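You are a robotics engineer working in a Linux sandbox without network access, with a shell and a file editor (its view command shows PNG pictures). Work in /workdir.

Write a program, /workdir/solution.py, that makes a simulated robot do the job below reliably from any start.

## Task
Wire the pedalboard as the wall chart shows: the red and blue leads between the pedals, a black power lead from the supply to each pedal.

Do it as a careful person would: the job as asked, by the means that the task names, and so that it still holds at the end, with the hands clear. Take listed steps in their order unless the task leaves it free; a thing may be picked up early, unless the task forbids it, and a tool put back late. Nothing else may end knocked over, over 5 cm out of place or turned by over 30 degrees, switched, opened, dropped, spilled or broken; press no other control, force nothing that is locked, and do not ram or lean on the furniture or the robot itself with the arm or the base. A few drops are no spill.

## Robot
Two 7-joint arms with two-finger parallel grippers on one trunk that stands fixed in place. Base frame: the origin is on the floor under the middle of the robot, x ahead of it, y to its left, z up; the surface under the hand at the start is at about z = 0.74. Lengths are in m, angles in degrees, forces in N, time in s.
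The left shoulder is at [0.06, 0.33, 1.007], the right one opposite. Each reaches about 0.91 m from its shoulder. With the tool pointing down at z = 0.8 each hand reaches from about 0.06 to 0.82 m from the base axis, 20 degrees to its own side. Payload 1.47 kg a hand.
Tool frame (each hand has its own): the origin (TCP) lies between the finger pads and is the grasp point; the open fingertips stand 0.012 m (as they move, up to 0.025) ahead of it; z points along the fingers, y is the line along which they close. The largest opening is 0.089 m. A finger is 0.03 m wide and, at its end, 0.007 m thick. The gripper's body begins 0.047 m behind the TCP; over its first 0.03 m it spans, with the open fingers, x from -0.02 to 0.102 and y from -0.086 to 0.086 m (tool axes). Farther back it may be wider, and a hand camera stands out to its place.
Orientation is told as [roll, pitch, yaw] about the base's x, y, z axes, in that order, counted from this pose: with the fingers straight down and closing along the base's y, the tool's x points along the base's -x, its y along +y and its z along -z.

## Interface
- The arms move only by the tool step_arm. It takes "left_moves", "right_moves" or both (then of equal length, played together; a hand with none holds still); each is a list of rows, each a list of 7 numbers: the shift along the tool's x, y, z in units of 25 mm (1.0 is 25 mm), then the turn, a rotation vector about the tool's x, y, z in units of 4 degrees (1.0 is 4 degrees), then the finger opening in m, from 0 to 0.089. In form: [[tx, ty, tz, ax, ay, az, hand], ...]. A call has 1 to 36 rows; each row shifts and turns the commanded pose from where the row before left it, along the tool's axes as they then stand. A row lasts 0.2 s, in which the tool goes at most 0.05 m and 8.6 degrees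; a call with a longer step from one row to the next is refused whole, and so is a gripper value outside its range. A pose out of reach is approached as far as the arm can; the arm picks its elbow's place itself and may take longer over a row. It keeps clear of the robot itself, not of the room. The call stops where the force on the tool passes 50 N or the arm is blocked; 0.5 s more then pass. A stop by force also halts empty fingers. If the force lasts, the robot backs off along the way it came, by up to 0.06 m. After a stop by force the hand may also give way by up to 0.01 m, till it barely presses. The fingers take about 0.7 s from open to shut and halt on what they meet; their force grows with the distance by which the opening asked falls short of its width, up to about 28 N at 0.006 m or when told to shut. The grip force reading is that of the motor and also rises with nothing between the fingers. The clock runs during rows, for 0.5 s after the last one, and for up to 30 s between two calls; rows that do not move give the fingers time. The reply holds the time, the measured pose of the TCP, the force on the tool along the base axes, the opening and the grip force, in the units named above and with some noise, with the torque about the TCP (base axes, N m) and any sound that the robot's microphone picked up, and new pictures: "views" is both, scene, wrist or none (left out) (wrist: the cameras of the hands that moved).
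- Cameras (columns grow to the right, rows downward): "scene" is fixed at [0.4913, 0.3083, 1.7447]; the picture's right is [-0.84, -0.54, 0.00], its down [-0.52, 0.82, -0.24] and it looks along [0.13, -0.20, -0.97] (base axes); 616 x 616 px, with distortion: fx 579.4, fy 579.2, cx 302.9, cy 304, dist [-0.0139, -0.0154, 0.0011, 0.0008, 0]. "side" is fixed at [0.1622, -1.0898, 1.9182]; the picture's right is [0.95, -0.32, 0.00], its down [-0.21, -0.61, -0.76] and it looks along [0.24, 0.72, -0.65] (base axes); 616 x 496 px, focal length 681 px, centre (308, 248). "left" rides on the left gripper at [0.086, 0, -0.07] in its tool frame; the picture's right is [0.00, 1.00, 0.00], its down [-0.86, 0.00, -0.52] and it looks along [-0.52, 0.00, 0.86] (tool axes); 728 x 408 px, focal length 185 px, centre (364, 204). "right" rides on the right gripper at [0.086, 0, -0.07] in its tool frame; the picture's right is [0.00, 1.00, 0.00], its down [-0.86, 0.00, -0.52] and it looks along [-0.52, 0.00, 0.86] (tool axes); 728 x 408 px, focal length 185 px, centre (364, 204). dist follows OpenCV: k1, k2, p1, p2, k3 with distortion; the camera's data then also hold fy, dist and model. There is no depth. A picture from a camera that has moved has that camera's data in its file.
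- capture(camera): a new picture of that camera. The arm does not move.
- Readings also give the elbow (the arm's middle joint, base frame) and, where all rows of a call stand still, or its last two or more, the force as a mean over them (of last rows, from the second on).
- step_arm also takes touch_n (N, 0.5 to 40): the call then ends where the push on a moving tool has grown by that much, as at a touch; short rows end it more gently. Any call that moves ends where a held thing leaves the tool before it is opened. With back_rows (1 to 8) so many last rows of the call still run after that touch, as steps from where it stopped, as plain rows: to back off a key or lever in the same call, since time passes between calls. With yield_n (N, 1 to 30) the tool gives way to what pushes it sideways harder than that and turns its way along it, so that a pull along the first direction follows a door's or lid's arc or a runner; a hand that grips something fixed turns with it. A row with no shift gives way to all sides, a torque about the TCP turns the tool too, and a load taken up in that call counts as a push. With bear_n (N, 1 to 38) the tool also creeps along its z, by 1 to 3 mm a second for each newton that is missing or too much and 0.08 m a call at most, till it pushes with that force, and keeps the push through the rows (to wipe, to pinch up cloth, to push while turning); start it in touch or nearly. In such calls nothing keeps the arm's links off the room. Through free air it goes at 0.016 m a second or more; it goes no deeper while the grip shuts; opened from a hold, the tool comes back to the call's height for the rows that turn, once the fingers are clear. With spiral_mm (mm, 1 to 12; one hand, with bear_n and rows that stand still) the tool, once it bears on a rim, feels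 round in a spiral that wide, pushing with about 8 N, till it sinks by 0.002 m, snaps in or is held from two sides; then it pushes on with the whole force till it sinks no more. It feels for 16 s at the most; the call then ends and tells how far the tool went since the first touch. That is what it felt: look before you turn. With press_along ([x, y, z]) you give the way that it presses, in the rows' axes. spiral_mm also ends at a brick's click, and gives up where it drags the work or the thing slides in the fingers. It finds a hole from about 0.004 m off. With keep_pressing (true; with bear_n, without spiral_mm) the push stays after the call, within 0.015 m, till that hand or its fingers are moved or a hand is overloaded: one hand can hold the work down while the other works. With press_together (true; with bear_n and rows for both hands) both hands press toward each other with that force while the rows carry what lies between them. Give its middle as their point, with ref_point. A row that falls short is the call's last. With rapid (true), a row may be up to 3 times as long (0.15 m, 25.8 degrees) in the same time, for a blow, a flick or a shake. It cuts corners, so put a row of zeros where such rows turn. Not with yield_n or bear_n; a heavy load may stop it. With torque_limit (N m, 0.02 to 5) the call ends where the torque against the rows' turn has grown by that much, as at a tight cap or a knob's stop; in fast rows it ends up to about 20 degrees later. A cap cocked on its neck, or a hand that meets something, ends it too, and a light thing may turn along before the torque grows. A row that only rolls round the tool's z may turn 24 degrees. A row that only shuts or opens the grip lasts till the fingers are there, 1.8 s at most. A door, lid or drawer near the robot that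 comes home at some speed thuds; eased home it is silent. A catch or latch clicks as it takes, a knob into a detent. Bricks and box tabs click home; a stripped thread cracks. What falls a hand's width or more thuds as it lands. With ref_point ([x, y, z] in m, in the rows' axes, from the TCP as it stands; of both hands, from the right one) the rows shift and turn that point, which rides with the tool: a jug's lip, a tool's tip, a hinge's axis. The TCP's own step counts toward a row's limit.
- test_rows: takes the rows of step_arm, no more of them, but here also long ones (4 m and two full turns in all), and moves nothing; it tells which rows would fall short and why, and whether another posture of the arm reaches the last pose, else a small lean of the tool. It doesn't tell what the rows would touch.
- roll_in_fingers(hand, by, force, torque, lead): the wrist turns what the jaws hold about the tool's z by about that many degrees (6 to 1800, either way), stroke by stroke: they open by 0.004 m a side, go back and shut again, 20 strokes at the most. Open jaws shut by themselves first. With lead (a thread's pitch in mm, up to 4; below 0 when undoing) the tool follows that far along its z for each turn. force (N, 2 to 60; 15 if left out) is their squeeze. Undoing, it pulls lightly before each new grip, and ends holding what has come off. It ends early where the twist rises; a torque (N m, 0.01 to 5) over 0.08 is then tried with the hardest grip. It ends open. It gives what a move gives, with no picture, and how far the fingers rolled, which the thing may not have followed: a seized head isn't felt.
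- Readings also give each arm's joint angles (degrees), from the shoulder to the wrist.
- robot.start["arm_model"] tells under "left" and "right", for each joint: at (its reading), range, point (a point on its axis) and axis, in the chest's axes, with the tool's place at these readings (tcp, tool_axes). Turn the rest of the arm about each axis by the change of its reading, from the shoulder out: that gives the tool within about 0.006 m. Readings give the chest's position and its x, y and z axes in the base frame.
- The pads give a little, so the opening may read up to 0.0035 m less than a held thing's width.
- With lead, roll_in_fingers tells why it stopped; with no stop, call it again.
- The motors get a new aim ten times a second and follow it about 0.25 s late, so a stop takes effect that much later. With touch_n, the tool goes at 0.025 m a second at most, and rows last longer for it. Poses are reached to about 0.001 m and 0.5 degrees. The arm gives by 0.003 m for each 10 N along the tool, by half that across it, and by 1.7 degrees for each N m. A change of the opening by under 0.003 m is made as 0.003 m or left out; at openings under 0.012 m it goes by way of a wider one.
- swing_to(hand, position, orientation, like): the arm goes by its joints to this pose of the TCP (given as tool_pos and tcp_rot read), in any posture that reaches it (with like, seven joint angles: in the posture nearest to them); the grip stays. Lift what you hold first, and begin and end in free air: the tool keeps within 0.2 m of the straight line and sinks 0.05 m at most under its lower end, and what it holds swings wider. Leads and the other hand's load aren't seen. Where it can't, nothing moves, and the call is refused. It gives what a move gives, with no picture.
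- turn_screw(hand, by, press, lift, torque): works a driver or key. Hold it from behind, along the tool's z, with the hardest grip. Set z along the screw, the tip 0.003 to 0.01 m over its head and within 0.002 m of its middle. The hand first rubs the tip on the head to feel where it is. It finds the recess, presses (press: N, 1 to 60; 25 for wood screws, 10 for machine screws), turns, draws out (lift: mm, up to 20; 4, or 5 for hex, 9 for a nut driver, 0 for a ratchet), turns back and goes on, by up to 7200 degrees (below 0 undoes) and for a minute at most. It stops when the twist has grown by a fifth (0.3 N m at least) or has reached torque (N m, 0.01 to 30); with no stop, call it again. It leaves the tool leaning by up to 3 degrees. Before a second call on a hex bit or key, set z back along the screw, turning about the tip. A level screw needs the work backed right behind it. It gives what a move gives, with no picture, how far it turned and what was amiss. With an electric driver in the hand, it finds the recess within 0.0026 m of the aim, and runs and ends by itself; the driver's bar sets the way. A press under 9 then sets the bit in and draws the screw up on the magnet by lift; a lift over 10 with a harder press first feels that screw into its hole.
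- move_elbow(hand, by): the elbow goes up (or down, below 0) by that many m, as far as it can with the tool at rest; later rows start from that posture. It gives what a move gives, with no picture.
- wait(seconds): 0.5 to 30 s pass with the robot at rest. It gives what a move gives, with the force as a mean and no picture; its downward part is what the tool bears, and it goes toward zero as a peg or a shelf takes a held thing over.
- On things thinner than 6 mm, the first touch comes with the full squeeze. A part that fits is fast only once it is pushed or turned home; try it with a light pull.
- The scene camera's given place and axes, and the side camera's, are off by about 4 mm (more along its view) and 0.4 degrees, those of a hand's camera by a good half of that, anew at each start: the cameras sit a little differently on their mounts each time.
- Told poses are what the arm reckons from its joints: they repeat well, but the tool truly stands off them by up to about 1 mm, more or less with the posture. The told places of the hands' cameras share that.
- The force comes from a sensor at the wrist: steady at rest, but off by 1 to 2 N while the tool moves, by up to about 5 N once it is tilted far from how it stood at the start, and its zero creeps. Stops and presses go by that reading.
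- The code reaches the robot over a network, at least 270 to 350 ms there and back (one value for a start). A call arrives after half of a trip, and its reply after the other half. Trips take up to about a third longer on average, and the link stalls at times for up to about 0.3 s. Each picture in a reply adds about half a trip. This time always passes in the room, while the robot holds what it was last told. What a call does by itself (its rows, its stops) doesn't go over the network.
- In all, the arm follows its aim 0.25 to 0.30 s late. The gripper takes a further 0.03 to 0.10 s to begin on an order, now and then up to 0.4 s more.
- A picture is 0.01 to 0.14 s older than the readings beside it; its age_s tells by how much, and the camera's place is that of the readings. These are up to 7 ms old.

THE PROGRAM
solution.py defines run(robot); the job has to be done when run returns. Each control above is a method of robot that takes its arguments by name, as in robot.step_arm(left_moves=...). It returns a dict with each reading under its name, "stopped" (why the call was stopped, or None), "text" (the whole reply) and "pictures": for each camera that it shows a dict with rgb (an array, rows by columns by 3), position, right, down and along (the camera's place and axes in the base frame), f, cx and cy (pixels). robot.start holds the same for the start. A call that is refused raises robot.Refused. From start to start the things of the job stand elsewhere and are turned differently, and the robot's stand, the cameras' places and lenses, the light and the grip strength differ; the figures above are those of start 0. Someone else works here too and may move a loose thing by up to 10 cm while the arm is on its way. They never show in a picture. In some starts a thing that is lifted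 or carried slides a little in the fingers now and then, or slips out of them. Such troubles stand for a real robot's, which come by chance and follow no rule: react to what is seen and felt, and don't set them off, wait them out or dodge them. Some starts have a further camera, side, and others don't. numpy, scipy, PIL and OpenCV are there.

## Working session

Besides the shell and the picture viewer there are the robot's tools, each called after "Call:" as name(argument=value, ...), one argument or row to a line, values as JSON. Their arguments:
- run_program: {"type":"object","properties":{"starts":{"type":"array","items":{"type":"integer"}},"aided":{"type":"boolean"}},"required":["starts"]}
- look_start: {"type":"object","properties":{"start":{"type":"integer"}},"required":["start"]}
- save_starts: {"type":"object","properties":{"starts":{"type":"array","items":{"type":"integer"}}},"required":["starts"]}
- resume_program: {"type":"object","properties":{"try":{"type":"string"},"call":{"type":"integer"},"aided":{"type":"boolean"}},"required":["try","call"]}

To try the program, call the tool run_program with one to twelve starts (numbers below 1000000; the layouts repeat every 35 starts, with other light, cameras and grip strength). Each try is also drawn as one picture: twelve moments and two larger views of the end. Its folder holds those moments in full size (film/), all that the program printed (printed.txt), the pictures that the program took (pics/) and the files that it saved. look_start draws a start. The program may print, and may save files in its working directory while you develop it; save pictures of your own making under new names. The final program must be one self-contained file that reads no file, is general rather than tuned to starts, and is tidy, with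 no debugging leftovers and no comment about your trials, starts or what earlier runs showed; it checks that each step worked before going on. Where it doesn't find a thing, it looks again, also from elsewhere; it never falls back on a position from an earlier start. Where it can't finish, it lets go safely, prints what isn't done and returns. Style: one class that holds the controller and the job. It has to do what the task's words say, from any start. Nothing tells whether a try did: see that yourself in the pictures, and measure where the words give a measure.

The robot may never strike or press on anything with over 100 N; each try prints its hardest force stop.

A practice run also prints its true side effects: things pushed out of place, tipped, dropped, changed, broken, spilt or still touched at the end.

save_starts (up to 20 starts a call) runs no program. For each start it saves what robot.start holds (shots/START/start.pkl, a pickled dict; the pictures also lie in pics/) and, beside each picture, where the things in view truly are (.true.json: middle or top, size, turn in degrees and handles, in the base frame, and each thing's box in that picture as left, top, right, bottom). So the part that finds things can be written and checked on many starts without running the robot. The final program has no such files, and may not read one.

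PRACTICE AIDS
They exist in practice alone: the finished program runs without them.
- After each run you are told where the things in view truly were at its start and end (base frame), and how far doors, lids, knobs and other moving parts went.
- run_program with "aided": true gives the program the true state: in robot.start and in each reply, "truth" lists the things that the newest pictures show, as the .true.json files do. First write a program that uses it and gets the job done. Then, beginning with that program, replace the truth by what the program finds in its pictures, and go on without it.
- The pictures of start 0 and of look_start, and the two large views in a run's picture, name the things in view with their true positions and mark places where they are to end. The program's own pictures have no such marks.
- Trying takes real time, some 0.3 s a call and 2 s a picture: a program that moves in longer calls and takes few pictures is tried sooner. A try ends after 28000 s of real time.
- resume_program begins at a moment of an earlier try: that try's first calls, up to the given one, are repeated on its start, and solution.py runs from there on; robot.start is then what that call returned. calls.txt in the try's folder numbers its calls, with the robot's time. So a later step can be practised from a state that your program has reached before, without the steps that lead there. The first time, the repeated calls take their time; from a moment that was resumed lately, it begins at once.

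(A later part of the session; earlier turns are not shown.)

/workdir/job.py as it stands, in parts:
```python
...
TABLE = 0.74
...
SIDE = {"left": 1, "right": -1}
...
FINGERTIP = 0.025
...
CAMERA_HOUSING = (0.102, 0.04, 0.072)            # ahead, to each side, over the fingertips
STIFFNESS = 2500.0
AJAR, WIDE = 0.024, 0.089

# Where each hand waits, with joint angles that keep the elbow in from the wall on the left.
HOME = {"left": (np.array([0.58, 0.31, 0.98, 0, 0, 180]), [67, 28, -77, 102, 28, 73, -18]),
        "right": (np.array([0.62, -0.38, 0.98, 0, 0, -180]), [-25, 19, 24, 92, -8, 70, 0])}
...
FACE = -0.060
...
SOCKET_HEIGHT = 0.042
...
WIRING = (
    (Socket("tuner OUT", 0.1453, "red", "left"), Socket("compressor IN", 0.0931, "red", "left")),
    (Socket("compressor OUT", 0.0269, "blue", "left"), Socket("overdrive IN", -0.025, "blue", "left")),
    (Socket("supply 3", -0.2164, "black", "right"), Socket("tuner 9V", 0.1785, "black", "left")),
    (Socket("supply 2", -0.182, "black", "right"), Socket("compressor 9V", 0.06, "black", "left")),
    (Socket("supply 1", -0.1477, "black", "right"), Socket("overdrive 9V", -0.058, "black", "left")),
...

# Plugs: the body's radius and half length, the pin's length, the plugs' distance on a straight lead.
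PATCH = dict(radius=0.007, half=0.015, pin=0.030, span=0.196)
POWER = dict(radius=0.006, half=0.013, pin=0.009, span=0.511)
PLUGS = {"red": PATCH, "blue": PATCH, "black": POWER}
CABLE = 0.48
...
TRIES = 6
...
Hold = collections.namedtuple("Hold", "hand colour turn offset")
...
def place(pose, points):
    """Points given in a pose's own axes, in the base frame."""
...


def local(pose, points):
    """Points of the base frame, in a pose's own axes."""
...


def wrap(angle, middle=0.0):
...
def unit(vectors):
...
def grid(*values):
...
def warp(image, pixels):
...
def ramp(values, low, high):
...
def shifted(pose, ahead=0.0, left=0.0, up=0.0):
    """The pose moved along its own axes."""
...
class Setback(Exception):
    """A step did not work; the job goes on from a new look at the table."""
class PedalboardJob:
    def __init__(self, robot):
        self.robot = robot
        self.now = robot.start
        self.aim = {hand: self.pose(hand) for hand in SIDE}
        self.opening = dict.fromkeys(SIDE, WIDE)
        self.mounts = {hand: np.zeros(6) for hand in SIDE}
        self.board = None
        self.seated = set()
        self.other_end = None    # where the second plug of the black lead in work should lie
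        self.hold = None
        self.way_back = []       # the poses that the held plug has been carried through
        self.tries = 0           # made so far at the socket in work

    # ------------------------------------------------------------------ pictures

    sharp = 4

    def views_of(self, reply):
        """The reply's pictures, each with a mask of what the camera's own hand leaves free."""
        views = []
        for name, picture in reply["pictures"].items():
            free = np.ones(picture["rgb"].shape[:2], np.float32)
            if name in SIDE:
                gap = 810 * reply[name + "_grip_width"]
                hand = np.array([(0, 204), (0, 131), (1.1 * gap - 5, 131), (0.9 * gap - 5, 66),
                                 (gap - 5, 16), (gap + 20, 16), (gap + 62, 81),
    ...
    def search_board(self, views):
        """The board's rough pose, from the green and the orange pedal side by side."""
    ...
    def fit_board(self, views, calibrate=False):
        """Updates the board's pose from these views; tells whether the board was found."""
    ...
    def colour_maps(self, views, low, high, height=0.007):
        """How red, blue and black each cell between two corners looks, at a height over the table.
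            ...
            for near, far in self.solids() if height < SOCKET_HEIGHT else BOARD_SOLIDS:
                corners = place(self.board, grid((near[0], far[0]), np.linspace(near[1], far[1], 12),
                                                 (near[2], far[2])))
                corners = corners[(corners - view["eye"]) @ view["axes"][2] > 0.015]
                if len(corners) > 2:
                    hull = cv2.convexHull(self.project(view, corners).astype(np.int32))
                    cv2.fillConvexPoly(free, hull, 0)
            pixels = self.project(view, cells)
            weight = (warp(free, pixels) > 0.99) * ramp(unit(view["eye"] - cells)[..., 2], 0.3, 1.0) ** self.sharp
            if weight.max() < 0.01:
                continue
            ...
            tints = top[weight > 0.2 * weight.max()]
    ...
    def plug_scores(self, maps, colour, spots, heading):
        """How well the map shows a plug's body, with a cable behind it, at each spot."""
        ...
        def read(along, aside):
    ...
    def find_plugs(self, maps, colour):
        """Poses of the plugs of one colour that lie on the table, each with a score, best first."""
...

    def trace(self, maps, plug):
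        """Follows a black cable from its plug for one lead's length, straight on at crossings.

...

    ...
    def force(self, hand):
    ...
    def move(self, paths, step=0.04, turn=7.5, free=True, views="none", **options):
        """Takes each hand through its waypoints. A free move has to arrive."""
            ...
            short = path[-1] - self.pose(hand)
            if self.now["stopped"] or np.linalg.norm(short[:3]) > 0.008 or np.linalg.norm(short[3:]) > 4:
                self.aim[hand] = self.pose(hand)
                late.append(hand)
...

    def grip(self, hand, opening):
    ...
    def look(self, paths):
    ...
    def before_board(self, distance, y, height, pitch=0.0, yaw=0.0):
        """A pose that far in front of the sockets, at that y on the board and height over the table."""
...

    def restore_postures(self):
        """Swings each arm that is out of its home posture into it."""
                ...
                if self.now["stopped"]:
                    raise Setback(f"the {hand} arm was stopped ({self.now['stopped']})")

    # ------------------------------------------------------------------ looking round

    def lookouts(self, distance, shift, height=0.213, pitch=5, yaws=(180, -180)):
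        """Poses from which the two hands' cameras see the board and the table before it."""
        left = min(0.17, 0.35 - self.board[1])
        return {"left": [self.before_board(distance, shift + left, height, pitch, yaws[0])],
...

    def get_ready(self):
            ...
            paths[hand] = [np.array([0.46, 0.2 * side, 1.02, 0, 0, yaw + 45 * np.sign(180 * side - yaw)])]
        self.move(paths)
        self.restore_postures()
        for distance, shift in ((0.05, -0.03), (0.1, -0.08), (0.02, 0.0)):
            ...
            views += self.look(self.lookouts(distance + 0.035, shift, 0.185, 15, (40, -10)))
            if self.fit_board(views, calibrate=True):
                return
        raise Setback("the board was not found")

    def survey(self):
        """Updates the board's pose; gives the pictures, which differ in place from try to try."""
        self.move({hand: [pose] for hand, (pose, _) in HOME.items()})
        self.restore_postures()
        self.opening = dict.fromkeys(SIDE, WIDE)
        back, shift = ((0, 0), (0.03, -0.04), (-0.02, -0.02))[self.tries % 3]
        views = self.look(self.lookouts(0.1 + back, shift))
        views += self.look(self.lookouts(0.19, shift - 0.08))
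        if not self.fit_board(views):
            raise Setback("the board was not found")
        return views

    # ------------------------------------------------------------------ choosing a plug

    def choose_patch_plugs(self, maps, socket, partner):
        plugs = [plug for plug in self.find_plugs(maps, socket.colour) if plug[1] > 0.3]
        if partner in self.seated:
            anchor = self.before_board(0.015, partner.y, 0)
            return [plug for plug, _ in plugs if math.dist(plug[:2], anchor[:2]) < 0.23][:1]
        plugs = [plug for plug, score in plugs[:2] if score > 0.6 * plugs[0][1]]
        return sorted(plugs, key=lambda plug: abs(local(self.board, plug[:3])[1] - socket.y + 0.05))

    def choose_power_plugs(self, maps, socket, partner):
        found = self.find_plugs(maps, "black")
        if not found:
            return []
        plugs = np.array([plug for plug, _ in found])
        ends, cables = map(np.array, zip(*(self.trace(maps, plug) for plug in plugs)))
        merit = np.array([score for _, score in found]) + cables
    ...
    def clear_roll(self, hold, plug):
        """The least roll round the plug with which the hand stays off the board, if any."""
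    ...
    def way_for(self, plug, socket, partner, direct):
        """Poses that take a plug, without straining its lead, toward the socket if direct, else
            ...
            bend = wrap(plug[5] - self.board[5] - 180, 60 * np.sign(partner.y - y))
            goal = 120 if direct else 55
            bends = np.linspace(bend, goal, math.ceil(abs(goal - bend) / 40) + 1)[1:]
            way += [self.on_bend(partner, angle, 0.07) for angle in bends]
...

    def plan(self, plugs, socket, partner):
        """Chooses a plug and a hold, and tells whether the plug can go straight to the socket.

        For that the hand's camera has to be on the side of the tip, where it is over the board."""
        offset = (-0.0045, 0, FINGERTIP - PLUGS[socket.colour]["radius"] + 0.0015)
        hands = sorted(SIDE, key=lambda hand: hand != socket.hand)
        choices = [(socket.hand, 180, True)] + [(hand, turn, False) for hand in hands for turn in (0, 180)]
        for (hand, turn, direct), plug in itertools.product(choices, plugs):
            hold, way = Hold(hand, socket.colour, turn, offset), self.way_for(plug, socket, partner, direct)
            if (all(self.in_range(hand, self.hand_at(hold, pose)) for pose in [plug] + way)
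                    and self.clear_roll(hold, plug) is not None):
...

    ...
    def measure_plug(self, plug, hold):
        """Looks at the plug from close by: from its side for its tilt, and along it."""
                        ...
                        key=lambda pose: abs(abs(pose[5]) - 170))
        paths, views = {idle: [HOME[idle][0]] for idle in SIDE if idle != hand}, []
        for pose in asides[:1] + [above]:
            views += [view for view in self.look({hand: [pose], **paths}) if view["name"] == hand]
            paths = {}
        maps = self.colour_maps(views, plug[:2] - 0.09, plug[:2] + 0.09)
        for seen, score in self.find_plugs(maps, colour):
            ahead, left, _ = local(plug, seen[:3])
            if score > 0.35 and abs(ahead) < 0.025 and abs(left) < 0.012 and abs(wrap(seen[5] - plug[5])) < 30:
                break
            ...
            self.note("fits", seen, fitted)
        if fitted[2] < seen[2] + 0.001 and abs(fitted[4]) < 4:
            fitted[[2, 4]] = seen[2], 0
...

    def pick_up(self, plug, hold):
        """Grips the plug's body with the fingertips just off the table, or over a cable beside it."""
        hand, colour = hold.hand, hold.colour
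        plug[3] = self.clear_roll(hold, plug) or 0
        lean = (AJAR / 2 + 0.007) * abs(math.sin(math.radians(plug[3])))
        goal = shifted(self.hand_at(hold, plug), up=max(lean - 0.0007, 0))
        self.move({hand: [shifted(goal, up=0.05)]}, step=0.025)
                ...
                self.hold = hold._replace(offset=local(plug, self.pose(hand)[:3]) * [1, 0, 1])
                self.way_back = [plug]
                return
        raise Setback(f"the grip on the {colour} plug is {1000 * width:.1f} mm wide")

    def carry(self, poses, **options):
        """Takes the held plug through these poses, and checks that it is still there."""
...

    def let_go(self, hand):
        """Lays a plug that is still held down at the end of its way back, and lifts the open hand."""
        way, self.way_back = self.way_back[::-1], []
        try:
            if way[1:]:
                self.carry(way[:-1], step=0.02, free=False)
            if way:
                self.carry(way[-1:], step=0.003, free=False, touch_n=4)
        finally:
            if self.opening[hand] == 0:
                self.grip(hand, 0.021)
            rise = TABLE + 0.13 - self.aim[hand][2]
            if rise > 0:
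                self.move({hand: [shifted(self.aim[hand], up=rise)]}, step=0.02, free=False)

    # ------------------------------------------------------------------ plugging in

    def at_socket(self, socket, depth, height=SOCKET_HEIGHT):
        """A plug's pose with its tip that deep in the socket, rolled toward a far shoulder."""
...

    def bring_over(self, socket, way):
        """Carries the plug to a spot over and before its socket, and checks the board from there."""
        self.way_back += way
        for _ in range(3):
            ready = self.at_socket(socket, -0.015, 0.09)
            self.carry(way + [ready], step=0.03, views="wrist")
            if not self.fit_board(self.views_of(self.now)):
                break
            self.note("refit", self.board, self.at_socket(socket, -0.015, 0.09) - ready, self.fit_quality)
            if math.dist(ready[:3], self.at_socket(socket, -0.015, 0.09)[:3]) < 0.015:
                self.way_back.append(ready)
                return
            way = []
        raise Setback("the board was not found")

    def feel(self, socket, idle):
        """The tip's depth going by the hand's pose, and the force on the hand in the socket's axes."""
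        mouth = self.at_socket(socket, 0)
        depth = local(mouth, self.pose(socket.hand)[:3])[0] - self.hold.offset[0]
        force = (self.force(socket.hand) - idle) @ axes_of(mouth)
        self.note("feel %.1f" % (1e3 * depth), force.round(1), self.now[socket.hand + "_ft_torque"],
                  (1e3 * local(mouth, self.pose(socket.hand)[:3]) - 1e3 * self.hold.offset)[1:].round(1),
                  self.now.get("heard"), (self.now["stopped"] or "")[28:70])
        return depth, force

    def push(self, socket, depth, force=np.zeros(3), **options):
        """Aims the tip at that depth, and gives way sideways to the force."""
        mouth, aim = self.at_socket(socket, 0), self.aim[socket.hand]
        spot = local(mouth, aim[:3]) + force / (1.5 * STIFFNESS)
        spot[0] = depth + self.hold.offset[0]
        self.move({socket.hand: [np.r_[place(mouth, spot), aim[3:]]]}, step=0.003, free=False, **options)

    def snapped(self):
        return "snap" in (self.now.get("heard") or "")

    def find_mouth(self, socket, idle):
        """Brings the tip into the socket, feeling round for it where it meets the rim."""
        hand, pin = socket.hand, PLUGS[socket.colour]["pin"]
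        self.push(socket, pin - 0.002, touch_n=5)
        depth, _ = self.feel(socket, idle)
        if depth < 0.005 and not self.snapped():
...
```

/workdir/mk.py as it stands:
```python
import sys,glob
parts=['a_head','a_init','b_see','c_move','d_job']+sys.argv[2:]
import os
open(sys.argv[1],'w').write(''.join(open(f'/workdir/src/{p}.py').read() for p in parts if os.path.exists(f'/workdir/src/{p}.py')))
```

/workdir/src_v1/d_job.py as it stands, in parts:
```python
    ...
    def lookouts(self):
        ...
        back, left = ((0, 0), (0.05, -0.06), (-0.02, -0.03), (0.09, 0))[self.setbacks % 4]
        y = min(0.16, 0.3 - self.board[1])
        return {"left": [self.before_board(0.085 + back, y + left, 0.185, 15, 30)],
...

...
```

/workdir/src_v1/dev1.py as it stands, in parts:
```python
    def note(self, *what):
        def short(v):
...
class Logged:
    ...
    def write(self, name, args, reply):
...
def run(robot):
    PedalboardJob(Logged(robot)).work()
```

View /workdir/view/a.png

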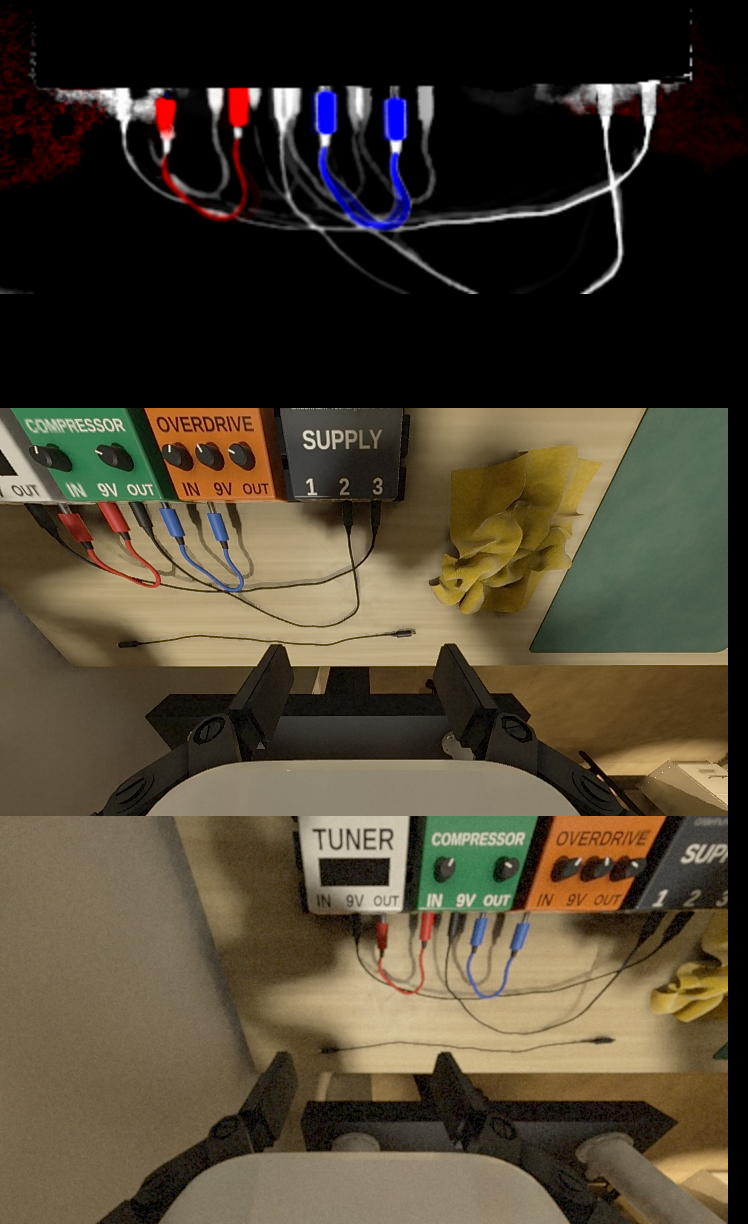

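```bash
cd /workdir && cp -r src src_v2 && python - <<'EOF'
import re
def sub(f,a,b,cnt=1):
    s=open(f).read(); assert s.count(a)>=1,(f,a); open(f,'w').write(s.replace(a,b) if cnt==0 else s.replace(a,b,cnt))
H='src/a_head.py'
sub(H,'[67, 28, -77, 102, 28, 73, -18]','[69, 45, -91, 100, 46, 83, -29]')
sub(H,'STIFFNESS = 2500.0\nAJAR, WIDE = 0.024, 0.089','LOOSE, AJAR, WIDE = 0.021, 0.024, 0.089')
sub(H,'''# Plugs: the body's radius and half length, the pin's length, the plugs' distance on a straight lead.
PATCH = dict(radius=0.007, half=0.015, pin=0.030, span=0.196)
POWER = dict(radius=0.006, half=0.013, pin=0.009, span=0.511)''','''# Plugs: the body's radius and half length, the pin's length, the plugs' distance on a straight
# lead, and the TCP's place for a grip, which keeps the fingers off the table and off the units.
PATCH = dict(radius=0.007, half=0.015, pin=0.030, span=0.196, grip=np.array([-0.005, 0, 0.0195]))
POWER = dict(radius=0.006, half=0.013, pin=0.009, span=0.511, grip=np.array([-0.007, 0, 0.0205]))''')
I='src/a_init.py'
sub(I,'''        self.seated = set()
''','''        self.seated = set()
        self.tries = collections.Counter()
        self.surveys = 0
''')
sub(I,'''        self.tries = 0           # made so far at the socket in work
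''','')
B='src/b_see.py'
sub(B,'''    sharp = 4

''','')
sub(B,'''            weight = (warp(free, pixels) > 0.99) * ramp(unit(view["eye"] - cells)[..., 2], 0.3, 1.0) ** self.sharp
''','''            steep = ramp(unit(view["eye"] - cells)[..., 2], 0.3, 1.0)
            weight = (warp(free, pixels) > 0.99) * steep ** 4
''')
sub(B,'''    def trace(self, maps, plug):''','''    def find_in_socket(self, maps, socket):
        """Where a plug that stands in the socket has its middle, and the score for that."""
        plug = PLUGS[socket.colour]
        offsets = grid(np.arange(-0.003, plug["pin"] + 0.003, 0.0005), (-0.001, 0, 0.001), [0])
        spots = place(self.before_board(plug["half"], socket.y, SOCKET_HEIGHT, 0, self.board[5]), -offsets)
        scores = self.plug_scores(maps, socket.colour, spots, self.board[5])
        return spots[scores.argmax()], scores.max()

    def trace(self, maps, plug):''')
C='src/c_move.py'
sub(C,'''            if self.now["stopped"] or np.linalg.norm(short[:3]) > 0.008 or np.linalg.norm(short[3:]) > 4:
''','''            far = np.linalg.norm(short[:3]) > 0.008 or np.linalg.norm(short[3:]) > 4
            if self.now["stopped"] or (free and far):
''')
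s=open(C).read(); i=s.index('    def restore_postures')
open(C,'w').write(s[:i]+'''    def go_home(self):
        """Swings each arm, from well over the table, into its home posture."""
        for hand, (pose, angles) in HOME.items():
            if abs(np.subtract(self.now[hand + "_joint angles"], angles)).max() > 4:
                self.rise(hand)
                self.now = self.robot.swing_to(hand=hand, position=pose[:3].tolist(),
                                               orientation=pose[3:].tolist(), like=angles)
                self.aim[hand] = self.pose(hand) if self.now["stopped"] else pose
                if self.now["stopped"]:
                    raise Setback(f"the {hand} arm was stopped ({self.now['stopped']})")

    def rise(self, hand):
        """Draws a low hand back along its fingers, then up over everything on the table."""
        if self.aim[hand][2] < TABLE + 0.17:
            clear = shifted(self.aim[hand], up=0.04)
            above = np.r_[clear[:2], TABLE + 0.2, 0, 0, clear[5]]
            above[:2] += 0.03 * unit(HOME[hand][0][:2] - clear[:2])
            self.move({hand: [clear, above]}, step=0.025, free=False)
''')
D='src/d_job.py'
sub(D,'0.35 - self.board[1]','0.3 - self.board[1]')
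sub(D,'''        self.move(paths)
        self.restore_postures()''','''        self.move(paths)
        self.go_home()''')
s=open(D).read(); i=s.index('    def survey(self)'); k=s.index('    # ------------------------------------------------------------------ choosing a plug')
s=s[:i]+'''    def survey(self):
        """Updates the board's pose; gives pictures from over the sockets and from farther back."""
        self.go_home()
        self.opening = dict.fromkeys(SIDE, WIDE)
        back, shift = ((0, 0), (0.03, -0.04), (-0.02, -0.02))[self.surveys % 3]
        self.surveys += 1
        over = self.look(self.lookouts(0.1, shift))
        before = self.look(self.lookouts(0.19 + back, shift - 0.08))
        if not self.fit_board(over + before):
            raise Setback("the board was not found")
        return over, before

    def check_sockets(self, views):
        """Takes back sockets whose plug has come loose; gives the plugs that are only part way in."""
        maps = self.colour_maps(views, self.board[:2] - 0.3, self.board[:2] + 0.3, SOCKET_HEIGHT)
        part_way, seen = {}, []
        for socket in self.tries:
            spot, score = self.find_in_socket(maps, socket)
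            gap = FACE - local(self.board, spot)[0] - PLUGS[socket.colour]["half"]
            seen.append("%.0f/%.2f" % (1e3 * gap, score))
            if score < 0.0 or (score > 0.4 and gap > 0.012):
                self.seated.discard(socket)
            if score > 0.2 and socket not in self.seated:
                part_way[socket] = spot
        self.note("sockets", self.board, *seen)
        return part_way

'''+s[k:]
s=s.replace('''        plugs = [plug for plug in self.find_plugs(maps, socket.colour) if plug[1] > 0.3]
''','''        plugs = self.find_plugs(maps, socket.colour)
''')
s=s.replace('''            goal = 120 if direct else 55
''','''            goal = (120 if direct else 55) * np.sign(partner.y - socket.y)
''')
s=s.replace('''        offset = (-0.0045, 0, FINGERTIP - PLUGS[socket.colour]["radius"] + 0.0015)
''','')
s=s.replace('''            hold, way = Hold(hand, socket.colour, turn, offset), self.way_for(plug, socket, partner, direct)
''','''            hold = Hold(hand, socket.colour, turn, PLUGS[socket.colour]["grip"])
            way = self.way_for(plug, socket, partner, direct)
''')
s=s.replace('''        paths, views = {idle: [HOME[idle][0]] for idle in SIDE if idle != hand}, []
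        for pose in asides[:1] + [above]:
            views += [view for view in self.look({hand: [pose], **paths}) if view["name"] == hand]
            paths = {}
''','''        views = [self.look({hand: [pose]})[0] for pose in asides[:1] + [above]]
''')
s=s.replace('score > 0.35 and abs(ahead)','score > 0.25 and abs(ahead)')
s=s.replace('''        if fitted[2] < seen[2] + 0.001 and abs(fitted[4]) < 4:''','''        if fitted[2] < seen[2] + 0.002 and -6 < fitted[4] < 3.5:''')
s=s.replace('''        plug[3] = self.clear_roll(hold, plug) or 0
        lean = (AJAR / 2 + 0.007) * abs(math.sin(math.radians(plug[3])))
''','''        lean = (AJAR / 2 + 0.007) * abs(math.sin(math.radians(plug[3])))
''')
s=s.replace('''                self.way_back = [plug]
                return
''','''                return
''')
i=s.index('    def let_go(self'); k=s.index('    # ------------------------------------------------------------------ plugging in')
s=s[:i]+'''    def let_go(self, hand):
        """Lays a plug that is still held down at the end of its way back, and lifts the open hand."""
        way, self.way_back = self.way_back[::-1], []
        try:
            if way[1:]:
                self.carry(way[:-1], step=0.02, free=False)
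            if way:
                self.carry(way[-1:], step=0.003, free=False, touch_n=4)
        finally:
            if self.opening[hand] == 0:
                self.grip(hand, LOOSE)
            self.rise(hand)

'''+s[k:]
i=s.index('    def bring_over(self')
s=s[:i]+'''    def bring_over(self, socket, way):
        """Takes the hand to a spot over and before the socket, and checks the board from there."""
        for _ in range(3):
            ready = self.at_socket(socket, -0.015, 0.09)
            self.carry(way + [ready], step=0.03, views="wrist")
            if not self.fit_board(self.views_of(self.now)):
                break
            self.note("refit", self.board, self.at_socket(socket, -0.015, 0.09) - ready, self.fit_quality)
            if math.dist(ready[:3], self.at_socket(socket, -0.015, 0.09)[:3]) < 0.015:
                return ready
            way = []
        raise Setback("the board was not found")

    def held(self, pose):
        """The pose of the plug in a hand that has this pose, its camera on the side of the tip."""
        return np.r_[place(pose, self.hold.offset * [1, 1, -1]), -pose[3:5], wrap(pose[5] - 180)]

    def progress(self, socket):
        """How deep the plug is in the socket, and how far left and up of it, going by the hand."""
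        spot = local(self.at_socket(socket, 0), self.held(self.pose(socket.hand))[:3])
        self.note("at", (1e3 * spot).round(1), self.force(socket.hand), self.now.get("heard") or "",
                  (self.now["stopped"] or "")[28:60])
        return spot

    def push(self, socket, depth, lift=0.0, step=0.003, **options):
        """Aims the plug straight on to that depth; tells whether it snapped home."""
        mouth, plug = self.at_socket(socket, 0), self.held(self.aim[socket.hand])
        plug[:3] = place(mouth, [depth, *local(mouth, plug[:3])[1:]]) + [0, 0, lift]
        self.carry([plug], step=step, free=False, **options)
        self.listen(socket)

    def listen(self, socket):
        if "snap" in (self.now.get("heard") or ""):
            self.seated.add(socket)

    def find_mouth(self, socket):
        """Brings the tip into the socket, feeling round for it where it meets the rim."""
        hand = socket.hand
        self.push(socket, PLUGS[socket.colour]["pin"] - 0.002, touch_n=5)
        depth = self.progress(socket)[0]
        if depth < 0.005 and socket not in self.seated:
            self.now = self.robot.step_arm(**{hand + "_moves": [[0.0] * 7] * 3}, bear_n=6, spiral_mm=6,
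                                           press_along=[1, 0, 0])
            self.aim[hand] = self.pose(hand)
            self.listen(socket)
            if self.progress(socket)[0] < min(depth + 0.0015, 0.003) and socket not in self.seated:
                raise Setback(f"the plug did not find {socket.name}")

    def slide_in(self, socket):
        """Levels a patch plug whose tip is in the mouth, and slides it in up to the catch.

        A plug that is tilted in the fingers binds; they let it settle and grip it anew."""
        hand = socket.hand
        depth, left, up = self.progress(socket)
        level = shifted(self.at_socket(socket, depth), left=left, up=0.25 * up)
        level[4] = -math.degrees(0.75 * up / 0.04)
        self.carry([level], free=False)
        for _ in range(3):
            self.push(socket, PATCH["pin"] - 0.008, touch_n=7)
            depth, left, _ = self.progress(socket)
            self.grip(hand, 2 * PATCH["radius"] + 0.004)
            self.hold = self.hold._replace(offset=PATCH["grip"])
            self.carry([shifted(self.at_socket(socket, depth), left=left)], free=False)
            self.grip(hand, 0.0)
            if depth > PATCH["pin"] - 0.0145:
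                return

    def press_home(self, socket):
        """Takes the plug past the catch with a quick push, against which the board stays put.

        The arm sags as it pushes, so it aims a little higher."""
        for beyond in (0.006, 0.01):
            if socket not in self.seated:
                self.push(socket, PLUGS[socket.colour]["pin"] + beyond, lift=0.0022, step=0.05)
                self.progress(socket)
                self.carry([self.held(self.pose(socket.hand))], step=0.05, free=False)
        if socket not in self.seated:
            raise Setback(f"the plug did not snap into {socket.name}")

    def insert(self, socket):
        """Plugs the held plug in. Where that fails it is drawn out again, unless the socket holds it."""
        self.carry([self.at_socket(socket, -0.012), self.at_socket(socket, -0.006)], step=0.015)
        self.way_back.append(self.at_socket(socket, -0.015))
        try:
            self.find_mouth(socket)
            if socket.colour != "black" and socket not in self.seated:
                self.slide_in(socket)
            self.press_home(socket)
        finally:
            if self.way_back and socket not in self.seated:
                self.push(socket, -0.01, touch_n=5)
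                self.progress(socket)
            if socket in self.seated or self.now["stopped"]:
                self.way_back = []

    # ------------------------------------------------------------------ the job

    def make_room(self, hand):
        self.move({idle: [HOME[idle][0]] for idle in SIDE if idle != hand})

    def connect(self, views, socket, partner):
        """One try at plugging one end of a lead into a socket; partner is the other end's socket."""
        maps = self.colour_maps(views, (self.board[0] - 0.45, -0.5), (self.board[0] + 0.05, 0.56))
        choose = self.choose_power_plugs if socket.colour == "black" else self.choose_patch_plugs
        plugs = choose(maps, socket, partner)
        plug, hold, direct = self.plan(plugs, socket, partner)
        self.note("plan", plug, hold.hand, hold.turn, direct)
        self.make_room(hold.hand)
        try:
            plug = self.measure_plug(plug, hold)
            plug[3] = self.clear_roll(hold, plug) or 0
            self.pick_up(plug, hold)
            way = self.way_for(plug, socket, partner, direct)
            if socket.colour == "black" and partner not in self.seated:
                self.other_end = self.other_end - [0, max(way[1][1] - way[-1][1] - 0.015, 0)]
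            elif socket.colour == "black" and not direct:
                self.other_end = way[-1][:2]
            if direct:
                self.way_back = [plug] + way
                self.way_back += [self.bring_over(socket, way)]
                self.insert(socket)
            else:
                self.way_back = way[:-3:-1]
                self.carry(way[:-1], step=0.03)
        finally:
            self.let_go(hold.hand)

    def finish(self, socket, spot):
        """Grips a plug that stands part way in its socket, and presses it home."""
        hand = socket.hand
        self.hold = Hold(hand, socket.colour, 180, PLUGS[socket.colour]["grip"])
        self.make_room(hand)
        self.opening[hand] = LOOSE
        try:
            self.bring_over(socket, [])
            self.pick_up(self.at_socket(socket, local(self.at_socket(socket, 0), spot)[0]), self.hold)
            if socket.colour != "black":
                self.slide_in(socket)
            self.press_home(socket)
        finally:
            self.let_go(hand)

    def advance(self):
        """Looks at the table and works at the first open socket; tells whether there was none left."""
        over, before = self.survey()
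        part_way = self.check_sockets(over)
        for lead in WIRING:
            socket, partner = sorted(lead, key=lambda socket: socket in self.seated)
            if socket not in self.seated and self.tries[socket] < TRIES:
                self.tries[socket] += 1
                self.note("socket", socket.name)
                if socket in part_way:
                    self.finish(socket, part_way[socket])
                else:
                    self.connect(over + before, socket, partner)
                return False
        return True

    def repeat(self, step, times):
        """Does a step till it tells that it is done, going on after setbacks."""
        for _ in range(times):
            try:
                if step():
                    return True
            except (Setback, self.robot.Refused) as setback:
                print(f"Setback: {str(setback)[:110]}")
                self.note("SETBACK", str(setback)[:110])
        return False

    def work(self):
        checked = self.repeat(self.get_ready, 3) and self.repeat(self.advance, 40)
        self.repeat(self.go_home, 3)
        missing = [socket.name for lead in WIRING for socket in lead if socket not in self.seated]
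        if missing:
            print("Not done: no plug is home in", ", ".join(missing))
        else:
            print("All ten plugs are home." if checked else "Not done: the last check of the plugs.")
'''
s=s.replace('''            if self.fit_board(views, calibrate=True):
                return
''','''            if self.fit_board(views, calibrate=True):
                return True
''')
open(D,'w').write(s)
sub(C,'''                    raise Setback(f"the {hand} arm was stopped ({self.now['stopped']})")
''','''                    raise Setback(f"the {hand} arm was stopped ({self.now['stopped']})")
        return True
''')
EOF
sed -i 's/    PedalboardJob(Logged(robot)).work()/    job = PedalboardJob(Logged(robot))\n    job.work()\n    print("time", job.now["time_s"])/' src/dev1.py
python mk.py job.py && python mk.py solution.py dev1 && python -m pyflakes solution.py; python -c "import solution"; sed -n '/def get_ready/,/def survey/p' src/d_job.py
```

```text
    def get_ready(self):
        """Finds the board, and the hand cameras' mounting errors from two opposite views of it."""
        self.board = self.search_board(self.views_of(self.now))
        paths = {}
        for hand, side in SIDE.items():
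            yaw = self.aim[hand][5]
            paths[hand] = [np.array([0.46, 0.2 * side, 1.02, 0, 0, yaw + 45 * np.sign(180 * side - yaw)])]
        self.move(paths)
        self.go_home()
        for distance, shift in ((0.05, -0.03), (0.1, -0.08), (0.02, 0.0)):
            views = self.look(self.lookouts(distance, shift, 0.17, 20))
            views += self.look(self.lookouts(distance + 0.035, shift, 0.185, 15, (40, -10)))
            if self.fit_board(views, calibrate=True):
                return True
        raise Setback("the board was not found")
    def survey(self):
python3.13: No module named pyflakes
```

```bash
cd /workdir && cat > ed.py <<'EOF'
def sub(f,a,b):
    f='/workdir/src/'+f+'.py'
    s=open(f).read(); assert s.count(a)==1,(f,s.count(a),a); open(f,'w').write(s.replace(a,b))
def between(f,a,b,new):
    f='/workdir/src/'+f+'.py'
    s=open(f).read(); i=s.index(a); k=s.index(b,i+1) if b else len(s); open(f,'w').write(s[:i]+new+s[k:])
EOF
python - <<'EOF'
from ed import *
sub('d_job','self.search_board(self.views_of(self.now))','self.search_board(self.views_of(self.robot.start))')
sub('c_move','''            above = np.r_[clear[:2], TABLE + 0.2, 0, 0, clear[5]]
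            above[:2] += 0.03 * unit(HOME[hand][0][:2] - clear[:2])
''','''            above = np.r_[clear[:2], TABLE + 0.2, 0, 0, clear[5]]
''')
between('d_job','    def press_home','    # ------------------------------------------------------------------ the job','''    def press_home(self, socket):
        """Takes the plug past the catch with a quick push, against which the board stays put.

        The arm sags as it pushes, so it aims a little higher."""
        if socket.colour != "black" and socket not in self.seated:
            self.slide_in(socket)
        for beyond in (0.006, 0.01):
            if socket not in self.seated:
                self.push(socket, PLUGS[socket.colour]["pin"] + beyond, lift=0.0022, step=0.05)
                self.progress(socket)
                self.carry([self.held(self.pose(socket.hand))], step=0.05, free=False)

    def insert(self, socket):
        """Plugs the held plug in. Where that fails it is drawn out again, unless the socket holds it."""
        self.carry([self.at_socket(socket, -0.012), self.at_socket(socket, -0.006)], step=0.015)
        self.way_back.append(self.at_socket(socket, -0.015))
        self.find_mouth(socket)
        self.press_home(socket)
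        if socket not in self.seated:
            self.push(socket, -0.01, touch_n=5)
            self.progress(socket)
        if socket in self.seated or self.now["stopped"]:
            self.way_back = []
        if socket not in self.seated:
            raise Setback(f"the plug did not snap into {socket.name}")

''')
sub('d_job','''            if socket.colour != "black":
                self.slide_in(socket)
            self.press_home(socket)
''','''            self.press_home(socket)
''')
sub('d_job','''"""Aims the plug straight on to that depth; tells whether it snapped home."""''','''"""Aims the plug straight on to that depth."""''')
EOF
python mk.py job.py && python mk.py solution.py dev1 && python -c "import solution"
```

```text
(no output)
```

Call:
run_program(
  starts=[70,6],
  aided=true,
)

```text
start 70: the program ran to its end; ended at 710 s after 297 calls; force stops 0; side effects: none; picture: runs/016_start70/film.png
truly, at the start (base frame, m): red patch lead middle [0.576, 0.281, 0.744]; red patch plug middle [0.593, 0.387, 0.747], turned -11.0 degrees; red patch plug middle [0.56, 0.174, 0.747], turned -14.0 degrees; blue patch lead middle [0.627, -0.052, 0.744]; blue patch plug middle [0.627, 0.056, 0.747], turned -2.0 degrees; blue patch plug middle [0.626, -0.16, 0.747], turned -6.0 degrees; power lead middle [0.536, 0.075, 0.742]; power plug middle [0.524, 0.33, 0.746], turned 2.0 degrees; power plug middle [0.546, -0.181, 0.746], turned -178.0 degrees; power lead middle [0.448, 0.054, 0.742]; power plug middle [0.46, 0.309, 0.746], turned -3.0 degrees; power plug middle [0.434, -0.202, 0.746], turned 177.0 degrees; power lead middle [0.397, 0.131, 0.742]; power plug middle [0.392, 0.387, 0.746], turned 1.0 degrees; power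 plug middle [0.399, -0.124, 0.746], turned -179.0 degrees; polishing cloth middle [0.597, -0.315, 0.752], its own corners [[0.548, -0.215, 0.742], [0.492, -0.39, 0.741], [0.696, -0.408, 0.741], [0.689, -0.222, 0.741]], 44% lying open
truly, at the end (base frame, m): red patch lead middle [0.601, 0.186, 0.778]; red patch plug middle [0.67, 0.175, 0.782], turned 98.0 degrees; red patch plug middle [0.662, 0.227, 0.782], turned -83.0 degrees; blue patch lead middle [0.619, 0.07, 0.777]; blue patch plug middle [0.68, 0.11, 0.782], turned 97.0 degrees; blue patch plug middle [0.688, 0.058, 0.782], turned 99.0 degrees; power lead middle [0.601, 0.048, 0.756]; power plug middle [0.649, 0.257, 0.782], turned -81.0 degrees; power plug middle [0.708, -0.132, 0.782], turned -85.0 degrees; power lead middle [0.528, 0.061, 0.744]; power plug middle [0.458, 0.3, 0.746], turned 4.0 degrees; power plug middle [0.688, -0.111, 0.746], turned -109.0 degrees; power lead middle [0.397, 0.131, 0.742]; power plug middle [0.392, 0.387, 0.746], turned 1.0 degrees; power plug middle [0.399, -0.124, 0.746], turned -179.0 degrees; polishing cloth middle [0.597, -0.315, 0.752], its own corners [[0.548, -0.215, 0.742], [0.492, -0.39, 0.741], [0.696, -0.408, 0.741], [0.689, -0.222, 0.741]], 44% lying open
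Setback: the board was not found
Setback: the plug did not snap into supply 2
Setback: the board was not found
Setback: the board was not found
Setback: the board was not found
Setback: no loose black plug is in sight and in reach
Setback: the black plug's outline is unclear
Setback: the black plug's outline is unclear
Setback: the black plug's outline is unclear
Setback: the black plug's outline is unclear
Setback: the black plug's outline is unclear
Setback: the black plug's outline is unclear
Not done: no plug is home in supply 2, compressor 9V, supply 1, overdrive 9V
time 709.5

start 6: the program ran to its end; ended at 997 s after 411 calls; force stops 0; side effects: none; picture: runs/016_start6/film.png
truly, at the start (base frame, m): red patch lead middle [0.615, 0.268, 0.744]; red patch plug middle [0.624, 0.376, 0.747], turned -7.0 degrees; red patch plug middle [0.607, 0.16, 0.747], turned -10.0 degrees; blue patch lead middle [0.624, -0.054, 0.744]; blue patch plug middle [0.623, 0.054, 0.747], turned -1.0 degrees; blue patch plug middle [0.626, -0.162, 0.747], turned -4.0 degrees; power lead middle [0.572, 0.057, 0.742]; power plug middle [0.589, 0.312, 0.746], turned -4.0 degrees; power plug middle [0.552, -0.198, 0.746], turned 176.0 degrees; power lead middle [0.532, 0.157, 0.742]; power plug middle [0.537, 0.413, 0.746], turned -1.0 degrees; power plug middle [0.524, -0.098, 0.746], turned 178.0 degrees; power lead middle [0.479, 0.024, 0.742]; power plug middle [0.477, 0.279, 0.746], turned 0.0 degrees; power plug middle [0.478, -0.232, 0.746], turned 180.0 degrees; pedalboard middle [0.742, 0.145, 0.778], turned -93.0 degrees
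truly, at the end (base frame, m): red patch lead middle [0.663, 0.277, 0.778]; red patch plug middle [0.726, 0.247, 0.782], turned 82.0 degrees; red patch plug middle [0.734, 0.299, 0.782], turned 91.0 degrees; blue patch lead middle [0.647, 0.16, 0.777]; blue patch plug middle [0.717, 0.182, 0.782], turned -91.0 degrees; blue patch plug middle [0.71, 0.13, 0.782], turned -98.0 degrees; power lead middle [0.624, 0.147, 0.757]; power plug middle [0.73, 0.332, 0.782], turned -93.0 degrees; power plug middle [0.674, -0.058, 0.782], turned -122.0 degrees; power lead middle [0.575, 0.106, 0.757]; power plug middle [0.713, 0.215, 0.782], turned -92.0 degrees; power plug middle [0.679, -0.024, 0.782], turned -96.0 degrees; power lead middle [0.559, 0.06, 0.76]; power plug middle [0.697, 0.098, 0.782], turned -104.0 degrees; power plug middle [0.683, 0.01, 0.782], turned -96.0 degrees; polishing cloth middle [0.648, -0.315, 0.752], its own corners [[0.598, -0.215, 0.742], [0.542, -0.389, 0.741], [0.746, -0.408, 0.741], [0.739, -0.222, 0.741]], 44% lying open
Setback: the red plug slipped out of the fingers
Setback: the red plug slipped out of the fingers
Setback: the red plug slipped out of the fingers
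Setback: the plug did not snap into tuner 9V
Setback: the plug did not snap into compressor 9V
All ten plugs are home.
time 996.4
```

```bash
cd /workdir && grep -v -E " (landed|grasp|fits|merits) " runs/016_start70/notes.txt | cut -c1-150 | head -120
```

```text
9 t=29 sockets [725.1 90.8 740.0 0.0 0.0 3.3]
9 t=29 socket tuner OUT
9 t=29 plan [560.1 184.0 747.0 0.0 0.0 258.0] left 180 True
16 t=52 refit [724.0 90.6 740.0 0.0 0.0 3.0] [-0.2 0.7 0.0 0.0 0.0 -0.4] (48, 0.6233766233766234)
18 t=56 at [0.2 0.  0.4] [-0.7 -0.1 -0.3]  : the force on the tool changed 
19 t=64 at [10.4 -0.8  3.2] [-0.7 -0.1 -0.1]  : it sank and bears again, or is
19 t=64 at [10.4 -0.8  3.2] [-0.7 -0.1 -0.1]  : it sank and bears again, or is
21 t=67 at [18.7 -0.8  1.2] [ 1.3  0.5 -0.3]  : the force on the tool changed 
25 t=72 at [29.7 -0.8  0.2] [-14.8   1.1   3. ] snap 
32 t=86 sockets [726.6 90.3 740.0 0.0 0.0 2.7] 5/0.90
32 t=86 socket compressor IN
32 t=86 plan [468.6 155.5 747.0 0.0 0.0 222.0] left 180 True
39 t=109 refit [723.6 90.7 740.0 0.0 0.0 2.9] [-3.3 -0.2 0.0 0.0 0.0 0.2] (63, 0.7241379310344828)
41 t=114 at [12.2 -0.7  0.1] [ 2.2 -0.7 -1.1]  : the force on the tool changed 
41 t=114 at [12.2 -0.7  0.1] [ 2.2 -0.7 -1.1]  : the force on the tool changed 
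43 t=117 at [13.7 -0.4 -0.3] [ 3.7 -0.7 -2.2]  : the force on the tool changed 
47 t=122 at [17.3 -0.5  0.8] [ 2.3 -0.3  0.1]  : the force on the tool changed 
51 t=127 at [29.7 -0.5  0.3] [-14.3  -0.9   1.6] snap 
58 t=140 sockets [724.9 90.6 740.0 0.0 0.0 3.3] 4/0.69 3/0.68
58 t=140 socket compressor OUT
58 t=140 plan [625.9 49.0 747.0 0.0 0.0 90.0] left 180 True
65 t=160 refit [723.9 90.8 740.0 0.0 0.0 2.9] [-0.9 1.0 0.0 0.0 0.0 -0.4] (75, 0.7575757575757576)
67 t=165 at [ 0.9 -0.8 -0. ] [-0.1  0.1 -1.6]  : the force on the tool changed 
68 t=169 at [10.1 -0.7 -0.7] [-0.7 -0.2 -0.9]  : it sank and bears again, or is
68 t=169 at [10.1 -0.7 -0.7] [-0.7 -0.2 -0.9]  : it sank and bears again, or is
70 t=172 at [10.6 -0.7 -0.8] [-1.1 -0.2 -1. ]  : the force on the tool changed 
74 t=177 at [13.6 -0.4 -1.2] [ 3.8 -0.8 -0.2]  : the force on the tool changed 
78 t=184 at [16.9 -0.4  0.7] [ 2.  -0.2  0. ]  : the force on the tool changed 
82 t=189 at [27.6 -0.3 -0.4] [-11.9   0.6  -6. ]  
84 t=191 at [30.5 -0.5 -0. ] [-21.8   1.5   5.1] snap 
91 t=205 sockets [726.7 90.3 740.0 0.0 0.0 2.8] 4/0.49 4/0.73 4/0.90
91 t=205 socket overdrive IN
91 t=205 plan [462.7 50.5 747.0 0.0 0.0 204.0] left 180 True
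98 t=228 refit [723.5 90.7 740.0 0.0 0.0 2.9] [-3.1 0.0 0.0 0.0 0.0 0.2] (60, 0.6122448979591837)
100 t=232 at [3.  0.7 0.8] [-0.1 -0.3 -0.3]  : the force on the tool changed 
101 t=238 at [18.1 -0.5  1.8] [-1.2  0.  -0.3]  : it sank and bears again, or is
101 t=238 at [18.1 -0.5  1.8] [-1.2  0.  -0.3]  : it sank and bears again, or is
103 t=240 at [17.8 -0.5  0.3] [ 0.4 -0.2 -0.7]  : the force on the tool changed 
107 t=245 at [30.6 -0.5  0.7] [-14.    2.2   2.3] snap 
113 t=257 sockets [726.2 90.2 740.0 0.0 0.0 3.0] 5/0.87 5/0.57 4/0.90 4/0.92
113 t=257 socket supply 3
113 t=257 plan [544.7 -182.0 746.0 0.0 0.0 276.0] right 180 True
120 t=279 refit [724.2 89.6 740.0 0.0 0.0 2.8] [-2.9 -0.2 0.0 0.0 0.0 -0.2] (42, 0.6885245901639344)
122 t=283 at [ 1.   1.  -0.2] [-0.8 -0.1 -0.4]  ): the force on the tool changed
123 t=290 at [ 6.   1.1 -0.4] [-1.4 -0.2  0.3]  ): it sank and bears again, or i
124 t=292 at [10.9  1.  -0.3] [-10.3  -2.4   1.7] snap 
131 t=305 SETBACK the board was not found
135 t=316 sockets [727.6 90.1 740.0 0.0 0.0 2.9] 4/0.50 4/0.75 4/0.93 5/0.90 3/0.67
135 t=316 socket tuner 9V
135 t=316 plan [523.6 302.5 746.0 0.0 0.0 90.0] left 180 True
142 t=336 refit [724.9 90.3 740.0 0.0 0.0 3.1] [-3.1 -0.1 0.0 0.0 0.0 0.1] (46, 0.6052631578947368)
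144 t=340 at [ 3.2 -0.5 -0.4] [ 1.6  0.1 -0.8]  : the force on the tool changed 
145 t=355 at [ 5.4 -1.1  1.1] [-2.2 -0.3 -0.6]  : it sank and bears again, or is
146 t=356 at [ 9.6 -0.6  1.1] [-12.5   0.1   0.9] snap 
152 t=366 sockets [727.5 90.5 740.0 0.0 0.0 2.8] 6/0.86 5/0.63 4/0.94 4/0.91 3/0.70 -2/0.25
152 t=366 socket supply 2
152 t=366 plan [435.0 -203.0 746.0 0.0 0.0 270.0] right 180 True
159 t=386 refit [724.9 90.2 740.0 0.0 0.0 2.9] [-2.0 -0.6 0.0 0.0 0.0 0.2] (49, 0.6533333333333333)
161 t=390 at [ 6.5  0.2 -0.1] [-2.4  1.4 -1.8]  
162 t=391 at [11.1  0.3 -0.1] [-8.1 -0.6 -1.8]  
164 t=394 at [15.6 -0.3  0.1] [-6.5 -1.4 -3.3]  
166 t=396 at [13.6 -0.  -0. ] [-5.5 -1.3  0.3]  ): the force on the tool changed
168 t=400 SETBACK the plug did not snap into supply 2
172 t=407 SETBACK the board was not found
176 t=418 sockets [730.2 90.8 740.0 0.0 0.0 3.3] 5/0.59 5/0.75 4/0.88 5/0.90 4/0.62 1/0.27 8/0.69
176 t=418 socket supply 2
178 t=424 refit [726.9 89.8 740.0 0.0 0.0 3.4] [-3.0 -1.1 0.0 0.0 0.0 0.1] (53, 0.7162162162162162)
182 t=432 at [ 8.7  0.1 -0.7] [-11.4  -1.4   1. ]  
184 t=434 at [12.7 -0.1 -0.5] [-11.1  -2.6  -0.2]  
191 t=448 sockets [734.1 90.2 740.0 0.0 0.0 4.2] 4/0.86 5/0.68 5/0.95 5/0.94 4/0.70 -3/0.16 11/0.71
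191 t=448 socket supply 2
193 t=454 refit [730.0 90.1 740.0 0.0 0.0 4.4] [-3.5 -0.3 0.0 0.0 0.0 0.2] (53, 0.6883116883116883)
197 t=462 at [ 8.5  0.1 -1.4] [-11.7  -2.4   1.2]  
199 t=465 at [13.6 -0.3 -0.7] [-9.6 -2.5  0.3]  
206 t=479 SETBACK the board was not found
210 t=491 sockets [740.9 91.4 740.0 0.0 0.0 5.7] 5/0.60 5/0.79 5/0.91 5/0.93 5/0.65 0/0.30 11/0.53
210 t=491 socket supply 2
212 t=497 refit [736.8 90.8 740.0 0.0 0.0 5.8] [-3.8 -0.8 0.0 0.0 0.0 0.1] (53, 0.726027397260274)
216 t=505 at [ 9.6 -0.  -1. ] [-6.7 -0.7 -1.8]  
218 t=507 at [13.4 -0.2 -0.5] [-10.7  -3.3   1.4]  
225 t=520 sockets [742.9 91.7 740.0 0.0 0.0 6.0] 6/0.84 4/0.59 5/0.80 -1/0.75 2/0.54 0/0.22 4/0.68
225 t=520 socket supply 2
227 t=526 refit [742.7 91.7 740.0 0.0 0.0 7.3] [4.1 -1.7 0.0 0.0 0.0 1.3] (49, 0.6805555555555556)
231 t=535 at [ 9.3 -0.2 -1.9] [-9.2 -3.9 -0.4]  
233 t=537 at [12.4 -0.4 -2.1] [-13.7  -6.8   2.7]  
240 t=548 SETBACK the board was not found
244 t=559 sockets [752.0 93.3 740.0 0.0 0.0 8.7] 5/0.63 5/0.82 4/0.95 5/0.96 5/0.60 -0/0.16 7/-0.01
244 t=559 socket supply 2
244 t=559 SETBACK no loose black plug is in sight and in reach
248 t=571 sockets [749.7 93.6 740.0 0.0 0.0 8.7] 4/0.77 4/0.60 3/0.95 3/0.92 2/0.77 -1/0.18 9/-0.16
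248 t=571 socket supply 1
248 t=571 plan [688.2 -111.5 746.0 0.0 0.0 342.0] right 180 True
252 t=585 SETBACK the black plug's outline is unclear
256 t=594 sockets [749.2 93.4 740.0 0.0 0.0 9.1] 3/0.79 4/0.68 3/0.91 4/0.94 3/0.71 -2/0.07 3/-0.11 3/-0.36
256 t=594 socket supply 1
256 t=594 plan [687.7 -111.5 746.0 0.0 0.0 342.0] right 180 True
260 t=607 SETBACK the black plug's outline is unclear
264 t=616 sockets [748.9 93.3 740.0 0.0 0.0 9.0] 4/0.53 5/0.70 2/0.85 3/0.92 3/0.64 3/0.14 5/0.08 3/-0.34
264 t=616 socket supply 1
264 t=616 plan [687.4 -111.5 746.0 0.0 0.0 342.0] right 180 True
268 t=630 SETBACK the black plug's outline is unclear
272 t=639 sockets [750.6 93.7 740.0 0.0 0.0 8.5] 6/0.77 4/0.63 4/0.94 5/0.91 3/0.73 -1/0.16 11/-0.18 -3/-0.36
272 t=639 socket supply 1
272 t=639 plan [687.6 -111.5 746.0 0.0 0.0 342.0] right 180 True
276 t=653 SETBACK the black plug's outline is unclear
280 t=662 sockets [749.3 93.2 740.0 0.0 0.0 9.1] 4/0.73 4/0.65 3/0.91 4/0.91 4/0.68 -2/0.19 8/-0.15 8/-0.36
280 t=662 socket supply 1
280 t=662 plan [687.8 -111.5 746.0 0.0 0.0 342.0] right 180 True
284 t=675 SETBACK the black plug's outline is unclear
288 t=684 sockets [749.1 93.4 740.0 0.0 0.0 9.0] 4/0.53 4/0.73 3/0.87 4/0.90 3/0.60 -2/0.18 4/0.09 3/-0.38
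288 t=684 socket supply 1
288 t=684 plan [687.6 -111.5 746.0 0.0 0.0 342.0] right 180 True
292 t=696 SETBACK the black plug's outline is unclear
295 t=704 sockets [749.8 93.6 740.0 0.0 0.0 8.7] 4/0.76 4/0.62 4/0.90 3/0.92 4/0.75 -3/0.11 3/-0.17 11/-0.36
```

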